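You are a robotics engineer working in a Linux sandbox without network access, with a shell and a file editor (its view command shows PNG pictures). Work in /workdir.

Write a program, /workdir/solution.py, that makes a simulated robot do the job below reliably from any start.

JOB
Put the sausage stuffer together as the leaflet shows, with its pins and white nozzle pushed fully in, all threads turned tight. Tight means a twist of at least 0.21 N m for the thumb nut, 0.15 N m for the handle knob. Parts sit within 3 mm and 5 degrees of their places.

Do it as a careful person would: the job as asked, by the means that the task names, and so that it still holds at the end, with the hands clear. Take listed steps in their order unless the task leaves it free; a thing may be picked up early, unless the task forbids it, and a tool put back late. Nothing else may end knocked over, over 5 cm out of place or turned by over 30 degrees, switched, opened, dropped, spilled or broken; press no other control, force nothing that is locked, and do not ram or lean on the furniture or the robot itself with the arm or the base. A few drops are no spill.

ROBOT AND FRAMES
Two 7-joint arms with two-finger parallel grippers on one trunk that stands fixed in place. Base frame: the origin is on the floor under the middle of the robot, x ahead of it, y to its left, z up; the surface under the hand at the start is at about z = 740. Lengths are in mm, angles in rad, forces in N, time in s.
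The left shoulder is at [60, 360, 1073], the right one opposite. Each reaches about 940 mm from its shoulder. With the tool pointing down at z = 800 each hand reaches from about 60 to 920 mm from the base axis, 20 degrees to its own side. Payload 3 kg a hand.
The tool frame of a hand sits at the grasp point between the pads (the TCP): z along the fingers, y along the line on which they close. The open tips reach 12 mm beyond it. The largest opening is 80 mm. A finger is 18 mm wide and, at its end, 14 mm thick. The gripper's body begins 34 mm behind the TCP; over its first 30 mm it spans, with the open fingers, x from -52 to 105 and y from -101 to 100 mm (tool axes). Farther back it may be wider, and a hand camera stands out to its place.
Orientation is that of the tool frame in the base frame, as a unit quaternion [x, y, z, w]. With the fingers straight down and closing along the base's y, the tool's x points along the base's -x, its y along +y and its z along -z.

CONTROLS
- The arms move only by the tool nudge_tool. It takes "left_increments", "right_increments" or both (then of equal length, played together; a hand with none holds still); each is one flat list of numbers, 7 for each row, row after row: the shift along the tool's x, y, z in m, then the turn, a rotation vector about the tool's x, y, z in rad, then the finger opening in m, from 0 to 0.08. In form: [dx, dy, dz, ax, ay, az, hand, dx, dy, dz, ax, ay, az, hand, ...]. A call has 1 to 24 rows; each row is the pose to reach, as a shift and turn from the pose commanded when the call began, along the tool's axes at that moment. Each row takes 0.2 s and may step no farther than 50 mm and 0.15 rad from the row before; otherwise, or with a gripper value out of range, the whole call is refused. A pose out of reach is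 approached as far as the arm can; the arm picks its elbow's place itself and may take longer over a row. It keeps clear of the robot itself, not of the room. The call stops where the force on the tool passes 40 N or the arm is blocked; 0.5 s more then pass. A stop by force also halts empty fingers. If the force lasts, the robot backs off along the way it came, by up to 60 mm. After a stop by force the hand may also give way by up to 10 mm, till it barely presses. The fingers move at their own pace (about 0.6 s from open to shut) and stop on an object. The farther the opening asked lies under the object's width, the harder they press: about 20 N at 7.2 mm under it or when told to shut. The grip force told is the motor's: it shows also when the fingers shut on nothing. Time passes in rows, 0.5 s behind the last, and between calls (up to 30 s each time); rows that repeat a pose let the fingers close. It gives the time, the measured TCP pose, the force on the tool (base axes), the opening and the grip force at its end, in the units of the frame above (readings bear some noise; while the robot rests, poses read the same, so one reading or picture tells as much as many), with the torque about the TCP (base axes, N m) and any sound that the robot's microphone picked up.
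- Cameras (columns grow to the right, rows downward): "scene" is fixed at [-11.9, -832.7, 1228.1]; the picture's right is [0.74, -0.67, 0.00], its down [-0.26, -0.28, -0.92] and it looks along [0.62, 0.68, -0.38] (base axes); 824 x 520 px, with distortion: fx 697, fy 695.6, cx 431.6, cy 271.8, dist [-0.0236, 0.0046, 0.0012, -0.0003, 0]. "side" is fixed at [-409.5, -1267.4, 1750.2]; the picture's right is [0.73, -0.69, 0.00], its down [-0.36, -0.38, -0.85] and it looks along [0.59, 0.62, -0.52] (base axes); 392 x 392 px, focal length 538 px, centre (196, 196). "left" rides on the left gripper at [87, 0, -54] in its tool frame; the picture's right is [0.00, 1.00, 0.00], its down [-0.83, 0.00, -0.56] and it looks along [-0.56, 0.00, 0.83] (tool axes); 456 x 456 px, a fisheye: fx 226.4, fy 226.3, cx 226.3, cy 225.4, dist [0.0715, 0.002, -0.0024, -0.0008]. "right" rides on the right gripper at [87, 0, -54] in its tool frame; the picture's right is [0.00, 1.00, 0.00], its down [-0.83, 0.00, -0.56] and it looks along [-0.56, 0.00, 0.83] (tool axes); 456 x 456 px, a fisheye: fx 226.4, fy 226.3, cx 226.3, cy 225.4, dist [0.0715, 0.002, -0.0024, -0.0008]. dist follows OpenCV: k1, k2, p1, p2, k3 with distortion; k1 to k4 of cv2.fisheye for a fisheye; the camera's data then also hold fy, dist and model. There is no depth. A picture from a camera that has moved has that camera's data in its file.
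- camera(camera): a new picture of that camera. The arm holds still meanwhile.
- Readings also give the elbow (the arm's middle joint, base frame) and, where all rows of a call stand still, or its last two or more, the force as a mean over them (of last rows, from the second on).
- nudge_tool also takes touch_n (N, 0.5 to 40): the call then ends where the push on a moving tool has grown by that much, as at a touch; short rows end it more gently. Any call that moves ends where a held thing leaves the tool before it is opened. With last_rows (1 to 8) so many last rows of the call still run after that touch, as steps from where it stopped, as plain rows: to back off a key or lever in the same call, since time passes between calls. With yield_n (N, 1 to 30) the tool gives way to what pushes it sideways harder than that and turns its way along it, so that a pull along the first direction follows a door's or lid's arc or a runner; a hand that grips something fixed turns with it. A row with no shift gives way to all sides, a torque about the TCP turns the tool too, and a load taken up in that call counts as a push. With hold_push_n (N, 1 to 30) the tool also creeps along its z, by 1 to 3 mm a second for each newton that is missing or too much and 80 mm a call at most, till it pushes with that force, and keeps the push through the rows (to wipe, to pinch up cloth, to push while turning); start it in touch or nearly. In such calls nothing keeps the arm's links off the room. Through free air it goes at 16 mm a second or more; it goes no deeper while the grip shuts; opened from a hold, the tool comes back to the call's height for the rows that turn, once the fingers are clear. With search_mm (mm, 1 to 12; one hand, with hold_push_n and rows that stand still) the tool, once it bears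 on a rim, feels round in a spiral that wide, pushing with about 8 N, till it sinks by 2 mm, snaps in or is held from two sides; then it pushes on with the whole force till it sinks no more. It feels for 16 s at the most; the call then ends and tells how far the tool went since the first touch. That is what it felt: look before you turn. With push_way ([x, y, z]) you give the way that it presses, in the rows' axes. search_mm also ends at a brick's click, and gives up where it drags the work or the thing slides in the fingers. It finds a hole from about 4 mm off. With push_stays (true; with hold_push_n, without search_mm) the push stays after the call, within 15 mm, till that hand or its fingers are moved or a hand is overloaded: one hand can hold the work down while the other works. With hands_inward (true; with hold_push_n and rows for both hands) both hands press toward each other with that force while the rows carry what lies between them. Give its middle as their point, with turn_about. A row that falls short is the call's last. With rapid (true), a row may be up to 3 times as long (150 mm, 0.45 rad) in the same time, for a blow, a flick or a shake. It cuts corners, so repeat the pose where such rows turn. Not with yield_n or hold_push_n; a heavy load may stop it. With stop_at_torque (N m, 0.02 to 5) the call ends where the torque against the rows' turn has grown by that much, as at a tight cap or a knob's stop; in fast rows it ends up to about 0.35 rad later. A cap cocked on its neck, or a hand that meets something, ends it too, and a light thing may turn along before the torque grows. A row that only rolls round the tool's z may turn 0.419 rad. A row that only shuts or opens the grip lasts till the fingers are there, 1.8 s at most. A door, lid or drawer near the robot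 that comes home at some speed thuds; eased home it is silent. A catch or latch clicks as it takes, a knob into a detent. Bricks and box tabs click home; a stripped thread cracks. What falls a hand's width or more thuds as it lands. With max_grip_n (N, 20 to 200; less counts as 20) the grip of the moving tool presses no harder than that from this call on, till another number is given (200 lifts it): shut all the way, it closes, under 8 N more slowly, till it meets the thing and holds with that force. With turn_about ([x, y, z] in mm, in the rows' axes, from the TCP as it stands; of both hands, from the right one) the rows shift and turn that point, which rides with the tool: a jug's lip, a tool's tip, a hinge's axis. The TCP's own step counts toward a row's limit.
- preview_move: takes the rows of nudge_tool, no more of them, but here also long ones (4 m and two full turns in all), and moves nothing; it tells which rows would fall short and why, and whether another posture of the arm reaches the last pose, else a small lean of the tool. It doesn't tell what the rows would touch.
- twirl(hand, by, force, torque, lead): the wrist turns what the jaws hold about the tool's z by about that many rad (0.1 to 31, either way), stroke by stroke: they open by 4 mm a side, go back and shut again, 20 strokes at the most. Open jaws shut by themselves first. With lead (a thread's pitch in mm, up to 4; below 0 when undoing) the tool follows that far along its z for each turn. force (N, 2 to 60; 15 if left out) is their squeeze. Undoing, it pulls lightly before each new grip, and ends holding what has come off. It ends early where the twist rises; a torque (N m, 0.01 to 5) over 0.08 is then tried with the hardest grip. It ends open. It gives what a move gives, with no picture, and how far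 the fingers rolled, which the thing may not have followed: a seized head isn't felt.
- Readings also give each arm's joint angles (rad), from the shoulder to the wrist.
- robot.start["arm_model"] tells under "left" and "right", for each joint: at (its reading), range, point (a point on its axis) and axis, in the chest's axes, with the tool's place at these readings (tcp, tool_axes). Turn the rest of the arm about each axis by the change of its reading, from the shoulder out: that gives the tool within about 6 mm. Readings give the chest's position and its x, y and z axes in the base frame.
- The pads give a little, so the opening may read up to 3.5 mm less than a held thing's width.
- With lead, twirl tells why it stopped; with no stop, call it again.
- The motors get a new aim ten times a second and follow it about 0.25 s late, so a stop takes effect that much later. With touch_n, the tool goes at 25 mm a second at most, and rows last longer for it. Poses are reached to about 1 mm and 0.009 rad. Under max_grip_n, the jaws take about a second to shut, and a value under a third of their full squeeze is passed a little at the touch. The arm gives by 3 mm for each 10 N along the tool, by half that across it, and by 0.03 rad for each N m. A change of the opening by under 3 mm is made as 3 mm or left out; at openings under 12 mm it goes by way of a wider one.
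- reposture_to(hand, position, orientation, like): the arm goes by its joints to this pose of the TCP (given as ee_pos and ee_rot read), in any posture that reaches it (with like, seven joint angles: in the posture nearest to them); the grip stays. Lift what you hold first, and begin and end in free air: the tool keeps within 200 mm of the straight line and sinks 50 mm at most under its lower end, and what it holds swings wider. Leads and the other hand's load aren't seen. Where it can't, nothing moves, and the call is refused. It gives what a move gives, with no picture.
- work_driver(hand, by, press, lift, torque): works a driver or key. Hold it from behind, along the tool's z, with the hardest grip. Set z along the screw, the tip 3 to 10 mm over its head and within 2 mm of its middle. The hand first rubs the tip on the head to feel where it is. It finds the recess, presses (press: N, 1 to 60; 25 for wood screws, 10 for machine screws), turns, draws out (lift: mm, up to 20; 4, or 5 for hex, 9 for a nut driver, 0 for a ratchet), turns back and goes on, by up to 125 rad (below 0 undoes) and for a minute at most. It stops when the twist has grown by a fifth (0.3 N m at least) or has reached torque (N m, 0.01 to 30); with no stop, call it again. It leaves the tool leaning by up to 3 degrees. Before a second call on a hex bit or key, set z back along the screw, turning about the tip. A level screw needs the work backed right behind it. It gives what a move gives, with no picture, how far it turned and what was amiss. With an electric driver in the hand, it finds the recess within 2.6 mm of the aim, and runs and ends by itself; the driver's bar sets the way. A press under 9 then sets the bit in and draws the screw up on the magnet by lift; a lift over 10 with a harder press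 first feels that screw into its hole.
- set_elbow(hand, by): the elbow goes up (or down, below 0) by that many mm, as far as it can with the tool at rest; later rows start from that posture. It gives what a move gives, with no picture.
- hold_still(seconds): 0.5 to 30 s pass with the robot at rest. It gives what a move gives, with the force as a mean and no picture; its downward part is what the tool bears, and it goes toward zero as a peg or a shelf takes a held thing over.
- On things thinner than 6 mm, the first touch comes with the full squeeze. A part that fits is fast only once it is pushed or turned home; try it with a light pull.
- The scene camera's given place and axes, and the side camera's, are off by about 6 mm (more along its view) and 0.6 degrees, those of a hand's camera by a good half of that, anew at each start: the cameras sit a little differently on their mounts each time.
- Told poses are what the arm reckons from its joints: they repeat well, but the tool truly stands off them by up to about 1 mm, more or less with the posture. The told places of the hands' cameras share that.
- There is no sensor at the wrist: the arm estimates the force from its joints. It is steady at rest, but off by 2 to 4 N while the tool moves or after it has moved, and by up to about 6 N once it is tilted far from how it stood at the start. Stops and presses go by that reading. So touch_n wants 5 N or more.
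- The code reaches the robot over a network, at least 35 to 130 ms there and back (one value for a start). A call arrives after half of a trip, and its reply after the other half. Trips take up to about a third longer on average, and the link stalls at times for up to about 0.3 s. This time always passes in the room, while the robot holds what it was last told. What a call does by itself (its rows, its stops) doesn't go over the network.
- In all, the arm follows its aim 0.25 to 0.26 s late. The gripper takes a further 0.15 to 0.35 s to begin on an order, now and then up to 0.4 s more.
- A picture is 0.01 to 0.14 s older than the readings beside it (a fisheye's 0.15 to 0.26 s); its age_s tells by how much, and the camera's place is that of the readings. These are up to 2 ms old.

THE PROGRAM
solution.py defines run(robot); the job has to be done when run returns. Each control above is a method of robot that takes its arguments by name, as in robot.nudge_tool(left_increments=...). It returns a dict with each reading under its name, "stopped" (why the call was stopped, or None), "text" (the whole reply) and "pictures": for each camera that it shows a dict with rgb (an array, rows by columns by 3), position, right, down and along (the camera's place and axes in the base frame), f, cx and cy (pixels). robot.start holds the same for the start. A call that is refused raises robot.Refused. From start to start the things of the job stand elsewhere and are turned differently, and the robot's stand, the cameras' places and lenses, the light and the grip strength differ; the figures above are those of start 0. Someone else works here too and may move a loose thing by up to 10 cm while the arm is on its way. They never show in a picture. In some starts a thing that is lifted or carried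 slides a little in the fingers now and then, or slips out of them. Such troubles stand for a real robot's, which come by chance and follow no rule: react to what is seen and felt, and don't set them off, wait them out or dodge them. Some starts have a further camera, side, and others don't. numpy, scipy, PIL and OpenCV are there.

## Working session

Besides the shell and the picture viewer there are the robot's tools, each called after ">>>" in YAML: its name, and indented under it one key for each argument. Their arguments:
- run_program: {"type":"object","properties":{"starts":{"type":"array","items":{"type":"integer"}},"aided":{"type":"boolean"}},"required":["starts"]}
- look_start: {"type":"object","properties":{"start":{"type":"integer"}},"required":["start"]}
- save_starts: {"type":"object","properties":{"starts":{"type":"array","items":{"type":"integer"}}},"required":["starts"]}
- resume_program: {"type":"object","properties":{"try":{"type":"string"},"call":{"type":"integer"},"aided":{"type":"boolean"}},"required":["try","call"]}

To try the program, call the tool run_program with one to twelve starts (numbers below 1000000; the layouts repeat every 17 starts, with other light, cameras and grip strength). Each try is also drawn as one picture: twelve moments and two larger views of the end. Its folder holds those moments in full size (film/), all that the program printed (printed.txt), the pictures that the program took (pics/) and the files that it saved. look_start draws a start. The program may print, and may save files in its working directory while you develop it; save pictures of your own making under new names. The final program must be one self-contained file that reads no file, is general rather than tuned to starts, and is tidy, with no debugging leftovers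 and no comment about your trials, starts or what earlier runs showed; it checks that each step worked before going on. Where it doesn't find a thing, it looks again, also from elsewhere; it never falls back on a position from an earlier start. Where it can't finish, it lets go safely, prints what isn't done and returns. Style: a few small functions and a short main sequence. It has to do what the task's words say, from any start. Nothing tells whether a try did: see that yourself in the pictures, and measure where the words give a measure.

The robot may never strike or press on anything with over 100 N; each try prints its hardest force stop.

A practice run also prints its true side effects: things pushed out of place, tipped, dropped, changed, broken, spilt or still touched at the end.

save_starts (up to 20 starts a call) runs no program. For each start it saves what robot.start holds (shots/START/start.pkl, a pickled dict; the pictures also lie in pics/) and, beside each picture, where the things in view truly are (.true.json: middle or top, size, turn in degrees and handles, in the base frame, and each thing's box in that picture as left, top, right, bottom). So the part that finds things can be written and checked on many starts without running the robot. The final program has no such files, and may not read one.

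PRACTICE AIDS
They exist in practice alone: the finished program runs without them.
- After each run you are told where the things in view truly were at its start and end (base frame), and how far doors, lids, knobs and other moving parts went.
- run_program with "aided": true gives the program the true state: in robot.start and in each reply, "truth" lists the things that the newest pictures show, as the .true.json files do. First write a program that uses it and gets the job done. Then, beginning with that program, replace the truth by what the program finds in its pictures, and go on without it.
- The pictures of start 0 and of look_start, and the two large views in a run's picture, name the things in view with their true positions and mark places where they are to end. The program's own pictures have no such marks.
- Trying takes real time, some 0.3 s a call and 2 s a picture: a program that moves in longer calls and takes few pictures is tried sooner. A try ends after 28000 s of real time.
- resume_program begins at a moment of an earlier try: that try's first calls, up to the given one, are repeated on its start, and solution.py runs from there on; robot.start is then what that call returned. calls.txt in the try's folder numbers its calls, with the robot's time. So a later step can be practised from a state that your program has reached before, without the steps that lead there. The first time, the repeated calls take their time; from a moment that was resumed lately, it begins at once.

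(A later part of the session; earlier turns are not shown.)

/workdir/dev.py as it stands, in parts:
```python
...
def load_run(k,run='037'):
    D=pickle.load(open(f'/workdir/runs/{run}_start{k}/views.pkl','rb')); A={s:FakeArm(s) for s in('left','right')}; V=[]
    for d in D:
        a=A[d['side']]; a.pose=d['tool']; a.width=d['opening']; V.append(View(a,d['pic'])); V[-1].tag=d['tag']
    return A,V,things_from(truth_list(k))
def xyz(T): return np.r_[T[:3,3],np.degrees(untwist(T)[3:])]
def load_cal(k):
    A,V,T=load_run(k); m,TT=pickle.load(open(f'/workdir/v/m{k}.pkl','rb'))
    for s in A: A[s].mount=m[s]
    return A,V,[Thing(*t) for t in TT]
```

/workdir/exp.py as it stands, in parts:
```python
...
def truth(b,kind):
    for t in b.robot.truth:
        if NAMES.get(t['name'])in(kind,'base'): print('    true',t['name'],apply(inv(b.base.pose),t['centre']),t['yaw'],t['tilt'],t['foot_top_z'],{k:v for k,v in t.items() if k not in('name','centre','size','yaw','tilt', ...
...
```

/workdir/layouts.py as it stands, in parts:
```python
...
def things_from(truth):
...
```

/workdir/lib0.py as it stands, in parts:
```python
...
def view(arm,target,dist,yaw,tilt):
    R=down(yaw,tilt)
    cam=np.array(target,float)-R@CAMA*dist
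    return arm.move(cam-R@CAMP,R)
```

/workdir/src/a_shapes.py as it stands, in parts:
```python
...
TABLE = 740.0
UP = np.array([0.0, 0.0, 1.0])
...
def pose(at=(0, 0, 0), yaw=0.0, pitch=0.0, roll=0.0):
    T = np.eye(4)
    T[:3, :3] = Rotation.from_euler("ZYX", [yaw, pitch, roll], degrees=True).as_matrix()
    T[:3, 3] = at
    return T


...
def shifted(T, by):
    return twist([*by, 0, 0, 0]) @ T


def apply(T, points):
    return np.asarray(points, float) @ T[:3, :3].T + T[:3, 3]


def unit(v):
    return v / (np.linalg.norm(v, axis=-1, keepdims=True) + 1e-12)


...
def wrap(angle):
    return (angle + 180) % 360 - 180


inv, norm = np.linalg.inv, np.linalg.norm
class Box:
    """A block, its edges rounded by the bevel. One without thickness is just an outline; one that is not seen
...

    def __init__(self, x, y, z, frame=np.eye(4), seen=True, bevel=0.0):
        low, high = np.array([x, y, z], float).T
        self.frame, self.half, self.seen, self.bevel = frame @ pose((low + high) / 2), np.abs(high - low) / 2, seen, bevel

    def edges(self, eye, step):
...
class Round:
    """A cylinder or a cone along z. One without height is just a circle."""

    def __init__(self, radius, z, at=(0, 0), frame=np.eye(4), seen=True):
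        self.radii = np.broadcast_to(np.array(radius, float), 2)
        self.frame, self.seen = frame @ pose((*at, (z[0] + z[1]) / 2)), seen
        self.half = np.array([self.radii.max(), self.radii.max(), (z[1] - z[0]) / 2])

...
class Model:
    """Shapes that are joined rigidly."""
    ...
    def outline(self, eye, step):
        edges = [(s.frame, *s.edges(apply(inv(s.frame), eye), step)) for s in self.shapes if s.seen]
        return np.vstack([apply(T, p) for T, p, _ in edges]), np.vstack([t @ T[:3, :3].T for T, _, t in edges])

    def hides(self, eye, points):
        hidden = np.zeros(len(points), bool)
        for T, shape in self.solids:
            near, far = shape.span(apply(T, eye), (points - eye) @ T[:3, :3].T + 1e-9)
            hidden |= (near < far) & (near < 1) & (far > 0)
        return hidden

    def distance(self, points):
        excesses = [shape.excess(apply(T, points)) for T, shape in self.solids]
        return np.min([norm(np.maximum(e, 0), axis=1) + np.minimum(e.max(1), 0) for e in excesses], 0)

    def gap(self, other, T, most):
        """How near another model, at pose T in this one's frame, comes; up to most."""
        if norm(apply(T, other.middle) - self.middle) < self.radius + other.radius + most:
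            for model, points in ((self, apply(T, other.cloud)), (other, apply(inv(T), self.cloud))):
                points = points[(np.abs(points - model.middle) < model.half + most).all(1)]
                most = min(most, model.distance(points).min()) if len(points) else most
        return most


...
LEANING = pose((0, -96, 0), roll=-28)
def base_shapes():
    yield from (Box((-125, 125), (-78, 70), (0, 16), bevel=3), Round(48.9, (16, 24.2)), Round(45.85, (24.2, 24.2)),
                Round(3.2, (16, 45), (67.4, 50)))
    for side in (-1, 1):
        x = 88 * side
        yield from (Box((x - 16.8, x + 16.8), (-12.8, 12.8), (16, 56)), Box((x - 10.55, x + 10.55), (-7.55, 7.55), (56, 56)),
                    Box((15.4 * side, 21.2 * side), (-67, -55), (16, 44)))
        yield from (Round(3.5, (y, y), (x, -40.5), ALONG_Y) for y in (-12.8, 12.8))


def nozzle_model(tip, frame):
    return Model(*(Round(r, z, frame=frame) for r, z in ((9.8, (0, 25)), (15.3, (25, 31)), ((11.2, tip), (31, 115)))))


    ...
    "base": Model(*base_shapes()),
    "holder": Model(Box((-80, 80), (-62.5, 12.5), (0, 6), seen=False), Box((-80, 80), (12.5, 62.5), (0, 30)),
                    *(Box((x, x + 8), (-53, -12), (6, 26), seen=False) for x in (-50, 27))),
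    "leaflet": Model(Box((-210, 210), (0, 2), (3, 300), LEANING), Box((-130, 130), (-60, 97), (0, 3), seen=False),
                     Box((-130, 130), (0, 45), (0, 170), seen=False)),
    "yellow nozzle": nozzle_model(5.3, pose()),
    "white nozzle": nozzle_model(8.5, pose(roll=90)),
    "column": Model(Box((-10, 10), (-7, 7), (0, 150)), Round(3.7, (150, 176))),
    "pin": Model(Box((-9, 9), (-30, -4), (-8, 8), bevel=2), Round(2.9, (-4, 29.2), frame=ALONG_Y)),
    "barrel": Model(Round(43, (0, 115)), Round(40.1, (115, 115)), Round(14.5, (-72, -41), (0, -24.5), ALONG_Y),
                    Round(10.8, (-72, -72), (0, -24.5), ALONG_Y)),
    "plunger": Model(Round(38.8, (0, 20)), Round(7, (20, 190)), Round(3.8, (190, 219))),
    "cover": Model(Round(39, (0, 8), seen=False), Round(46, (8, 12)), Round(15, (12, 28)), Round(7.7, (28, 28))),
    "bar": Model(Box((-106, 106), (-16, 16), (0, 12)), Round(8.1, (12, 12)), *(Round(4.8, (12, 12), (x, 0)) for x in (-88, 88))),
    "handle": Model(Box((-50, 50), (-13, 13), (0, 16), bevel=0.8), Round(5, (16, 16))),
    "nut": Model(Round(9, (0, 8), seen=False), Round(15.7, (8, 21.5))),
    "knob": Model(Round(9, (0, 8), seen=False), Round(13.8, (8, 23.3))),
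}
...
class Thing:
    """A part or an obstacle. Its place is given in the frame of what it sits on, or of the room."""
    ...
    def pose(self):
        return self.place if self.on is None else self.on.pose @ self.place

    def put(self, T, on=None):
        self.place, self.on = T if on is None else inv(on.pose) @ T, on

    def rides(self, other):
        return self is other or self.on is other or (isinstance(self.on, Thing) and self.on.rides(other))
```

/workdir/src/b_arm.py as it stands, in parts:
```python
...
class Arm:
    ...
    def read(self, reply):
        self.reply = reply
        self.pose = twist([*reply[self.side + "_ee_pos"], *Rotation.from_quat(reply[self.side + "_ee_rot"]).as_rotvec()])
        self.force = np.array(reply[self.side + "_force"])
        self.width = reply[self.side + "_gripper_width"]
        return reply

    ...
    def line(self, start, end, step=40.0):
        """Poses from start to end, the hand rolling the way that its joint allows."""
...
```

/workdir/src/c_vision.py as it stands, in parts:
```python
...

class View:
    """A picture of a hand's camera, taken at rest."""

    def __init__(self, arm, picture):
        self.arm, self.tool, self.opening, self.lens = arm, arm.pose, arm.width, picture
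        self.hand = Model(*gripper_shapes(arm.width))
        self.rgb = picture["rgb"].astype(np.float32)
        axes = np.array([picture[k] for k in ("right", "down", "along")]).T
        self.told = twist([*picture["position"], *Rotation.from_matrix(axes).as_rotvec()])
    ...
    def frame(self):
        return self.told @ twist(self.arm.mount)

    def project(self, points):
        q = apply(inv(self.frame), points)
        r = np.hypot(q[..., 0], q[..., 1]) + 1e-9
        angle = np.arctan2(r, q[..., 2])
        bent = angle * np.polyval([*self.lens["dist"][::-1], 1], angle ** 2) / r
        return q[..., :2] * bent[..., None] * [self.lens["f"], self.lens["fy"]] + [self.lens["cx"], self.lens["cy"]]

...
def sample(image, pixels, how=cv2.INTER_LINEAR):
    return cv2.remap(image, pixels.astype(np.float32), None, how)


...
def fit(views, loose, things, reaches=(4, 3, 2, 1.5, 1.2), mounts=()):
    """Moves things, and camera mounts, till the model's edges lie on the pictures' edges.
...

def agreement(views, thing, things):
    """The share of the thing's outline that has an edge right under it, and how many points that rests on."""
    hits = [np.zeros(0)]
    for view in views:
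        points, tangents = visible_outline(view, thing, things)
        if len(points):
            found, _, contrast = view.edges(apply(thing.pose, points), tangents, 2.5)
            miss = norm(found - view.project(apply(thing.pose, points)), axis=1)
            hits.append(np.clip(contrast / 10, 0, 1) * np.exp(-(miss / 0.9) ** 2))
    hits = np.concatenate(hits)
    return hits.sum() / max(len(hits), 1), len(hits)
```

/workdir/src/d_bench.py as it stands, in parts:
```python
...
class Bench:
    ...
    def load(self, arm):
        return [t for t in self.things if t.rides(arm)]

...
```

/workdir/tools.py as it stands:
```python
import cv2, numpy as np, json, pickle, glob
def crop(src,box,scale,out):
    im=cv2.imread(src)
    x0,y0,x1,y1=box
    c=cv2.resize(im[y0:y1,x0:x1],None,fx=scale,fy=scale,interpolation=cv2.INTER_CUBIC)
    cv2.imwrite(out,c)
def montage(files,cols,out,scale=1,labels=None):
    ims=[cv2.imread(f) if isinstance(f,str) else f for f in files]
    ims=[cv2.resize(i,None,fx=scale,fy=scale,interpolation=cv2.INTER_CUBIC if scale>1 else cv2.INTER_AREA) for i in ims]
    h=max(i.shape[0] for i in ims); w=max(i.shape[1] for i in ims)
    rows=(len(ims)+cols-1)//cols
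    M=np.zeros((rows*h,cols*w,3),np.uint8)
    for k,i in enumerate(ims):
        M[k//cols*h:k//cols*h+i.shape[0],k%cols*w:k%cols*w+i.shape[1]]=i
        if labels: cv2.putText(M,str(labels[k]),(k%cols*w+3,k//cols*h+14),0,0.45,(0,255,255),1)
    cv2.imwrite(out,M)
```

```bash
cd /workdir; python - <<'E'
import re
s=open('src/a_shapes.py').read()
s=s.replace('''    def __init__(self, x, y, z, frame=np.eye(4), seen=True, bevel=0.0):
        low, high = np.array([x, y, z], float).T
        self.frame, self.half, self.seen, self.bevel = frame @ pose((low + high) / 2), np.abs(high - low) / 2, seen, bevel
''','''    def __init__(self, x, y, z, frame=np.eye(4), seen=True, paint=None, bevel=0.0):
        low, high = np.array([x, y, z], float).T
        self.frame, self.half = frame @ pose((low + high) / 2), np.abs(high - low) / 2
        self.seen, self.paint, self.bevel = seen, paint, bevel
''')
s=s.replace('''frame=np.eye(4), seen=True):
        self.radii = np.broadcast_to(np.array(radius, float), 2)
        self.frame, self.seen = frame @ pose((*at, (z[0] + z[1]) / 2)), seen
''','''frame=np.eye(4), seen=True, paint=None):
        self.radii = np.broadcast_to(np.array(radius, float), 2)
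        self.frame, self.seen, self.paint = frame @ pose((*at, (z[0] + z[1]) / 2)), seen, paint
''')
s=s.replace('''    def gap(self, other, T, most):''','''    @functools.cached_property
    def probes(self):
        """The model's paint, points inside its painted shapes and points round them."""
        painted = Model(*(s for s in self.shapes if s.paint))
        points = painted.middle + (painted.half + 12) * np.random.default_rng(0).uniform(-1, 1, (40000, 3))
        depth = painted.distance(points)
        around = points[(depth < 12) & (self.distance(points) > 5)]
        return painted.shapes[0].paint, points[depth < -0.5][:50], around[:100]

    def gap(self, other, T, most):''')
s=s.replace('(0, 16), bevel=3)','(0, 16), paint="red", bevel=3)')
s=s.replace('''def nozzle_model(tip, frame):
    return Model(*(Round(r, z, frame=frame) for''','''def nozzle_model(tip, frame, paint):
    return Model(*(Round(r, z, frame=frame, paint=paint) for''')
s=s.replace('nozzle_model(5.3, pose())','nozzle_model(5.3, pose(), "yellow")').replace('nozzle_model(8.5, pose(roll=90))','nozzle_model(8.5, pose(roll=90), "white")')
s=s.replace('(3, 300), LEANING),','(3, 300), LEANING), Box((-210, 210), (0, 2), (3, 150), LEANING, False, "paper"),\n                    ')
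s=s.replace('(-7, 7), (0, 150))','(-7, 7), (0, 150), paint="steel")').replace('(-8, 8), bevel=2)','(-8, 8), paint="blue", bevel=2)')
s=s.replace('Model(Round(43, (0, 115)), ','Model(Round(43, (0, 115)), Round(38, (100, 115), seen=False, paint="black"), ')
s=s.replace('Round(38.8, (0, 20))','Round(38.8, (0, 20), paint="white")').replace('Round(46, (8, 12))','Round(46, (8, 12), paint="green")')
s=s.replace('(-16, 16), (0, 12))','(-16, 16), (0, 12), paint="red")').replace('(0, 16), bevel=0.8)','(0, 16), paint="brown", bevel=0.8)')
s=s.replace('Round(15.7, (8, 21.5))','Round(15.7, (8, 21.5), paint="black")').replace('Round(13.8, (8, 23.3))','Round(13.8, (8, 23.3), paint="orange")')
s=s.replace('(12.5, 62.5), (0, 30)),','(12.5, 62.5), (0, 30), paint="wood"),')
open('src/a_shapes.py','w').write(s)
s=open('src/c_vision.py').read()
s=s.replace('''class View:''','''# Mean and spread of log red / green, log green / blue and log brightness, against the grey gripper and the picture's median.
PAINTS = {
    "red": ((0.95, 0.10, -0.7), (0.35, 0.13, 0.6)), "green": ((-0.6, 0.35, -0.6), (0.25, 0.15, 0.6)),
    "blue": ((-0.5, -0.48, -0.45), (0.25, 0.2, 0.6)), "orange": ((0.55, 0.75, -0.3), (0.15, 0.3, 0.6)),
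    "yellow": ((0.21, 1.15, -0.3), (0.12, 0.35, 0.6)), "brown": ((0.28, 0.23, -0.48), (0.06, 0.1, 0.3)),
    "white": ((0, 0.02, 0.35), (0.06, 0.08, 0.35)), "black": ((0, 0, -1.3), (0.09, 0.11, 0.6)),
    "paper": ((0.03, 0.04, 0.1), (0.08, 0.08, 0.5)), "steel": ((0, 0, -0.2), (0.07, 0.09, 0.9)),
    "wood": ((0.21, 0.35, -0.2), (0.04, 0.06, 0.3)),
}


class View:''')
s=s.replace('''    def project(self, points):''','''    def likeness(self, paint):
        """How near each pixel comes to the paint, from 0 to 1."""
        tint = np.log(cv2.GaussianBlur(self.rgb, (0, 0), 0.7) + 6) @ np.float32([[1, 0, 1 / 3], [-1, 1, 1 / 3], [0, -1, 1 / 3]])
        neutral = [*np.median(tint[425:450, 150:300, :2], (0, 1)), np.median(tint[30:350, 60:400, 2])]
        mean, spread = PAINTS[paint]
        return np.exp(-0.5 * (((tint - neutral - mean) / spread) ** 2).sum(2)).astype(np.float32)

    def unexplained(self, things):
        """1 for the pixels that show neither the hand nor one of these things."""
        size = self.rgb.shape[0]
        mask = cv2.circle(np.zeros((size, size), np.float32), (size // 2, size // 2), int(0.56 * size), 1, -1)
        for T, model in [(self.tool, self.hand), *((t.pose, t.model) for t in things)]:
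            for _, shape in model.solids:
                corners = self.project(apply(T @ shape.frame, shape.edges(None, 15)[0]))
                cv2.fillConvexPoly(mask, cv2.convexHull(corners.clip(-size, 2 * size).astype(np.int32)), 0)
        return cv2.erode(mask, np.ones((3, 3)))

    def project(self, points):''')
s=s.replace('def agreement(views, thing, things):','def agreement(views, thing, things, within=0.9):')
s=s.replace('tangents, 2.5)','tangents, 2.8 * within)').replace('(miss / 0.9)','(miss / within)')
s+='''

# ---------------------------------------------------------------- finding things

CELL, LEVEL = 4.0, 8.0
TABLE_AREA = np.array([[280, -720], [1120, 480]])


class Colours:
    """How well the paints suit the space over an area of the table, level by level, in all views together."""

    def __init__(self, views, known, area):
        self.views, self.low = views, area[0]
        self.grid = np.stack(np.meshgrid(*(np.arange(*ends, CELL) for ends in area.T), indexing="ij"), -1)
        self.masks = [view.unexplained(known) for view in views]
        self.layer, self.images = functools.cache(self.layer), functools.cache(self.images)

    def images(self, paint):
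        return [np.dstack([view.likeness(paint) * mask, mask]) for view, mask in zip(self.views, self.masks)]

    def layer(self, paint, level):
        points = np.dstack([self.grid, np.full(self.grid.shape[:2], TABLE + (level + 0.5) * LEVEL)])
        total = sum(sample(image, view.project(points)) for view, image in zip(self.views, self.images(paint)))
        return np.pad(total[..., 0] / np.maximum(total[..., 1], 1), 80)

    def mean(self, paint, points):
        """The mean over these points, for every shift of them over the area."""
        cells, (n, m) = np.c_[np.round(points[:, :2] / CELL) + 80, (points[:, 2] - TABLE) // LEVEL].astype(int), self.grid.shape[:2]
        return np.mean([self.layer(paint, level)[i:i + n, j:j + m] for i, j, level in cells if level >= 0], 0)

    def peaks(self, group, T):
        """The best places for a thing and its riders, turned as in T, with their scores."""
        score = 0
        for thing in group:
            paint, inside, around = thing.model.probes
            P = T @ inv(group[0].pose) @ thing.pose
            score += (self.mean(paint, apply(P, inside)) - self.mean(paint, apply(P, around))) / len(group)
        cells = np.argwhere((score == cv2.dilate(score, np.ones((9, 9)))) & (score > 0.5 * score.max()))
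        return [(score[i, j], shifted(T, [*self.grid[i, j], 0])) for i, j in cells]


def find(thing, views, things, rests, area=TABLE_AREA):
    """Searches the area for a thing in one of its rests and leaves it at the best place. Returns how well that suits."""
    riders = [t for t in things if t is not thing and t.rides(thing)]
    known = [t for t in things if not t.rides(thing)]
    everything, colours = [*known, thing, *riders], Colours(views, known, area)
    group = [thing] + [t for t in riders if t.kind != "column"]
    turned = [shifted(S @ rest, UP * TABLE) for rest in rests for S in spins(thing.kind, rest)]
    guesses = sorted((peak for T in turned for peak in colours.peaks(group, T)), key=lambda guess: -guess[0])[:60]

    def rate(guess, reaches=()):
        thing.put(guess[1])
        fit(views, {thing: FLAT}, everything, reaches)
        edges = np.mean([agreement(views, t, everything, 1 if reaches else 2)[0] for t in group])
        return guess[0], thing.pose, guess[0] ** 0.5 * edges

    guesses = sorted(map(rate, guesses), key=lambda guess: -guess[2])[:5]
    _, T, rating = max((rate(guess, (6, 4, 2.5, 1.5)) for guess in guesses), key=lambda guess: guess[2], default=(0, thing.pose, 0))
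    thing.put(T)
    return rating
'''
open('src/c_vision.py','w').write(s)
E
cat > t2.py <<'E'
exec(open('dev.py').read())
import time,sys
FLAT=(6,6,0,0,0,4)
SP={"column": 180, "pin": 360, "barrel": 360, "white nozzle": 360, "bar": 180, "handle": 180,"base":360,"holder":360,"leaflet":360}
def spins(kind,rest): return [pose(yaw=y) for y in range(0,SP.get(kind,1),10)]
def new(kind):
    t=Thing(kind,pose()); 
    return [t]+([Thing('column',pose((-50,37.5,6)),t),Thing('column',pose((5,37.5,6)),t),Thing('yellow nozzle',pose((58,37.5,30)),t),Thing('white nozzle',pose((-59,-32.5,29.5),90),t)] if kind=='holder' else [])
for k in map(int,sys.argv[1:]):
    A,V,T=load_run(k); W=[v for v in V if v.tag=='survey']; things=[]
    T=things_from(pickle.load(open(f'runs/037_start{k}/truth.pkl','rb'))['truth'])
    s=f'{k}: '
    for kind in('base','leaflet','holder','cover','plunger','barrel','bar','pin','pin','knob','handle','nut','nut'):
        t0=time.time(); g=new(kind); things+=g; r=find(g[0],W,things,[pose()])
        if kind=='base': fit(W,{g[0]:FLAT},things,(6,4,2.5,1.5),list(A.values()))
        e=min((xyz(inv(t.pose)@g[0].pose) for t in T if t.kind==kind),key=lambda e:norm(e[:2]))
        a=e[5] if SP.get(kind)==360 else wrap(2*e[5])/2 if kind in SP else 0
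        s+='%s %.2f %.1f/%.0f %.0fs | '%(kind,r,norm(e[:2]),a,time.time()-t0)
    print(s)
E
python t2.py 17 19
```

```text
17: base 0.29 3.7/-0 6s | leaflet 0.17 191.8/-38 3s | holder 0.42 3.1/-1 8s | cover 0.48 3.8/0 0s | plunger 0.62 3.6/0 1s | barrel 0.29 3.8/-40 2s | bar 0.46 3.4/-0 2s | pin 0.32 4.2/8 2s | pin 0.25 1.1/15 2s | knob 0.56 3.7/0 0s | handle 0.48 3.2/-0 2s | nut 0.54 4.0/0 1s | nut 0.47 3.8/0 0s | 
19: base 0.30 3.3/0 6s | leaflet 0.20 195.8/-177 3s | holder 0.42 3.1/-0 8s | cover 0.56 3.8/0 0s | plunger 0.57 3.7/0 1s | barrel 0.37 3.4/0 2s | bar 0.34 10.5/-0 2s | pin 0.36 2.6/3 2s | pin 0.30 32.6/178 2s | knob 0.63 4.2/0 0s | handle 0.48 3.6/0 2s | nut 0.53 4.1/0 1s | nut 0.50 4.3/0 0s | 
```

```bash
cd /workdir; cat > t1.py <<'E'
exec(open('dev.py').read())
ims=[]
for k in (17,19,20,23):
    A,V,T=load_run(k); T=things_from(pickle.load(open(f'runs/037_start{k}/truth.pkl','rb'))['truth'])
    fit([v for v in V if v.tag!='shut'],{t:(.01,.01,0,0,0,.01) for t in T if t.kind in('base','bar','cover','handle','plunger')},T,(6,4,2,1.5,1.2),list(A.values()))
    for v,box in ((V[1],(290,280,370,350)),([v for v in V if v.tag=='shut'][0],(187,280,267,350))):
        t=Thing('x',v.tool); t.model=Model(*(Box((-8.75,8.75),(s*v.opening/2,s*(v.opening/2+15.2)),(-5.6,12.3)) for s in(-1,1)))
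        eye=apply(inv(v.tool),v.frame[:3,3]); p,_=t.model.outline(eye,1.5); p=p[~t.model.hides(eye,p)]; px=v.project(apply(v.tool,p))
        s=5.5; M=np.array([[s,0,-box[0]*s],[0,s,-box[1]*s]])
        im=cv2.warpAffine(v.rgb,M,(440,385),flags=cv2.INTER_CUBIC); im=(255*np.clip(im/255,0,1)**(1/1.6)).astype(np.uint8)[...,::-1].copy()
        for q in (px-box[:2])*s: cv2.circle(im,(int(q[0]*4),int(q[1]*4)),4,(255,255,0),-1,cv2.LINE_AA,2)
        ims.append(im)
    print(k,V[1].opening,v.opening)
montage(ims,4,'v/a.png')
E
python t1.py
```

```text
17 80.0 0.0
19 80.0 0.0
20 80.0 0.0
23 80.0 0.0
```

View /workdir/v/a.png

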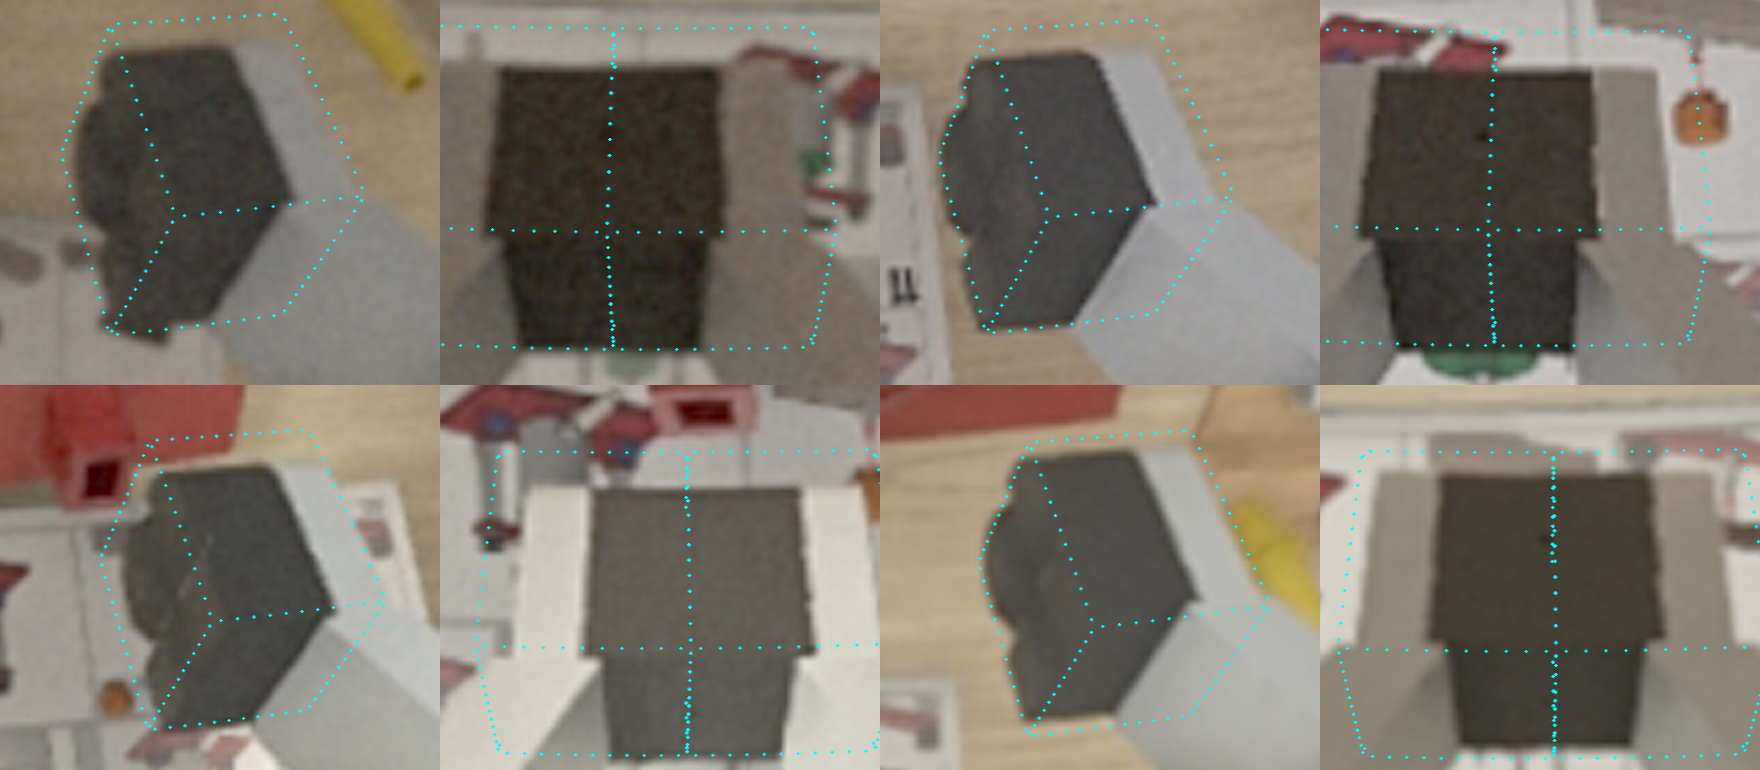

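```bash
cd /workdir; cat > t1.py <<'E'
exec(open('dev.py').read())
def lines(th,o):
    y1,y2,z3,z4,x1=th; P=[];Tn=[]; u=np.linspace(0,1,8)[:,None]
    for a,b in(((x1,y1,-4),(x1,y1,7.5)),((-6.5,y2,-5.6),(6.5,y2,-5.6)),((x1,3,z3),(x1,7,z3)),((-9,2,z4),(-9,6,z4))):
        for s in(-1,1):
            A,B=((np.array(q)+[0,o/2,0])*[1,s,1] for q in(a,b)); P.append(A+u*(B-A)); Tn.append(np.tile(unit(B-A),(8,1)))
    return np.vstack(P),np.vstack(Tn)
th=np.array([8.5,7.5,9.3,-5.6,9.]); C=[]
for k in range(17,26):
    A,V,T=load_run(k); T=things_from(pickle.load(open(f'runs/037_start{k}/truth.pkl','rb'))['truth'])
    T=[t for t in T if t.kind!='leaflet']
    fit([v for v in V if v.tag!='shut'],{t:(.01,.01,0,0,0,.01) for t in T if t.kind in('base','bar','cover','handle','plunger')},T,(6,4,2,1.5,1.2),list(A.values()))
    for a in A.values():
        W=[v for v in V if v.arm is a]; C.append((k,a,a.mount.copy(),W[:3]+[v for v in W if v.tag=='shut']*3))
from scipy.optimize import least_squares
x=np.r_[th,np.zeros(3*len(C))]
for reach in(5,3,2,1.5):
    M=[]
    for i,(k,a,m,W) in enumerate(C):
        a.mount=m+np.r_[x[5+3*i:8+3*i],0,0,0]
        for v in W:
            p,t=lines(x[:5],v.opening); M.append((i,v,*v.edges(apply(v.tool,p),t@v.tool[:3,:3].T,reach)))
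    def f(x):
        for i,(k,a,m,W) in enumerate(C): a.mount=m+np.r_[x[5+3*i:8+3*i],0,0,0]
        L={o:lines(x[:5],o)[0] for o in set(v.opening for _,v,*_ in M)}
        return np.concatenate([((v.project(apply(v.tool,L[v.opening]))-fd)*n).sum(1)*np.clip(c/12,0,1) for i,v,fd,n,c in M]+[x[5:]*0.3,[(x[4]-9)*3]])
    x=least_squares(f,x,loss='soft_l1',f_scale=0.4,max_nfev=6).x; r=f(x); print(x[:5],np.median(abs(r)),np.percentile(abs(r),90))
print(x[5:].reshape(-1,3).T); R=r[:64*len(M)].reshape(-1,6,8,8); print(np.median(R[:,:3],(0,1,3)),np.median(R[:,3:],(0,1,3)))
E
python t1.py
```

```text
[ 8.18  7.27  8.67 -5.25 10.42] 0.5156833585678667 1.5313936503287349
[ 8.18  7.01  9.29 -4.64 10.38] 0.39621250800047036 1.0728568999873918
[ 8.17  6.86  9.65 -5.    8.86] 0.3373054872488028 0.9405283029626352
[ 8.17  6.86  9.69 -5.07  8.67] 0.329087994388915 0.9144423508520882
[[-0.67 -0.02  0.23 -0.36  0.3   0.59  0.28 -0.63  0.73  0.92  0.1  -1.16 -0.03  0.64 -0.46 -0.33 -1.77  0.52]
 [ 0.5   0.49 -0.29  1.01  0.26  1.   -1.12  0.39 -0.25  0.78  0.72 -0.26 -0.12  1.63  0.63  1.   -1.04  0.13]
 [ 3.23  2.39  2.75  2.83  3.37  2.92  4.72  2.99  2.22  2.92  2.71  2.3   2.81  2.39  2.67  3.45  2.88  3.08]]
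[ 0.11  0.14  0.22  0.21 -0.    0.21  0.11  0.09] [-0.08 -0.08 -0.07 -0.1   0.06  0.    0.14 -0.03]
```

```bash
cd /workdir; sed -i "s/W\[:3\]+\[v for v in W if v.tag=='shut'\]\*3/W[:6]/; s/th=np.array(\[8.5,7.5,9.3,-5.6,9.\])/th=np.array([9.5,8.3,9.3,-5.2,9.])/; s/(x\[4\]-9)\*3/(x[4]-9)*30/; s/^print(x\[5:\].*/print(x[5:].reshape(-1,3).T)/" t1.py; python t1.py
```

```text
[ 9.31  8.84  9.06 -5.73  8.94] 0.464766507185181 1.4721629123362472
[ 9.58  8.92  9.41 -5.79  8.98] 0.3395025964194751 1.071416529550561
[27.16 24.57 16.24 -7.54  9.  ] 0.27053675721183484 0.8142093361637698
[22.19 20.76 13.57 -7.75  9.  ] 0.25965585366862776 1.046928089795337
[[  0.11   0.43   0.08   0.59   0.56   1.35   0.63  -1.5    1.24   0.54   0.27  -0.46   0.53   0.21  -0.39  -1.57  -0.41   0.02]
 [-10.67  -9.46 -10.01 -10.11 -11.06  -9.43 -12.22 -10.93  -9.71  -9.96 -10.05  -9.83 -10.77  -9.53  -9.89 -10.74 -12.8   -9.58]
 [-22.03 -19.89 -22.68 -21.44 -20.92 -20.18 -22.47 -20.39 -22.45 -20.93 -19.13 -22.74 -20.71 -20.97 -22.2  -19.29 -22.91 -23.01]]
```

```bash
cd /workdir; sed -i "s/+\[x\[5:\]\*0.3,/+[x[5:]*0.3,np.tile(x[5:].reshape(-1,3).mean(0),300)*3,/; s/max_nfev=6/max_nfev=10/" t1.py; python t1.py
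```

```text
[ 9.34  9.03  9.03 -6.16  8.82] 0.31505166207247676 1.1579657951535731
[ 9.59  9.09  9.27 -6.24  8.38] 0.29950605778944706 0.9792708626372868
[ 9.58  9.12  9.2  -6.29  8.4 ] 0.2878473833147205 0.8975273849909049
[ 9.59  9.12  9.21 -6.29  8.38] 0.28576509366623853 0.9009792938097243
[[-0.46 -0.29  0.02 -0.4   0.33  0.5   0.67 -0.82  0.67  0.68  0.26 -0.57 -0.01  0.38 -0.47 -0.45 -1.52 -0.22]
 [-0.1   0.54 -0.64  0.51 -0.12  0.81 -1.97  0.14 -0.48  0.44  0.21 -0.31 -0.55  1.37  0.34  0.68 -1.29  0.34]
 [ 0.14 -0.36 -0.35 -0.38  0.53 -0.02  1.49  0.39 -0.81 -0.17  0.07 -0.48 -0.03 -0.49 -0.37  0.77  0.01 -0.  ]]
```

```bash
cd /workdir; cat > t1.py <<'E'
exec(open('dev.py').read())
ims=[]
for k in range(17,26):
    A,V,T=load_cal(k); W=[v for v in V if v.tag=='survey']
    g=np.stack(np.meshgrid(np.arange(1400,100,-3.5),np.arange(1000,-1000,-3.5),[TABLE],indexing='ij'),-1)[:,:,0]
    tot=0
    for v in W:
        m=v.unexplained([]); w=sample(m,v.project(g))/norm(g-v.frame[:3,3],axis=2)**6*1e15
        tot=tot+np.dstack([sample(v.rgb,v.project(g))*w[...,None],w])
    im=(tot[...,:3]/(tot[...,3:]+1e-9))[...,::-1].astype(np.uint8).copy()
    for x in(300,1100): cv2.line(im,(0,int((1400-x)/3.5)),(600,int((1400-x)/3.5)),(255,255,0))
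    for y in(-700,0,600): cv2.line(im,(int((1000-y)/3.5),0),(int((1000-y)/3.5),600),(255,255,0))
    ims.append(im)
montage(ims,3,'v/a.png')
E
python t1.py
```

```text
(no output)
```

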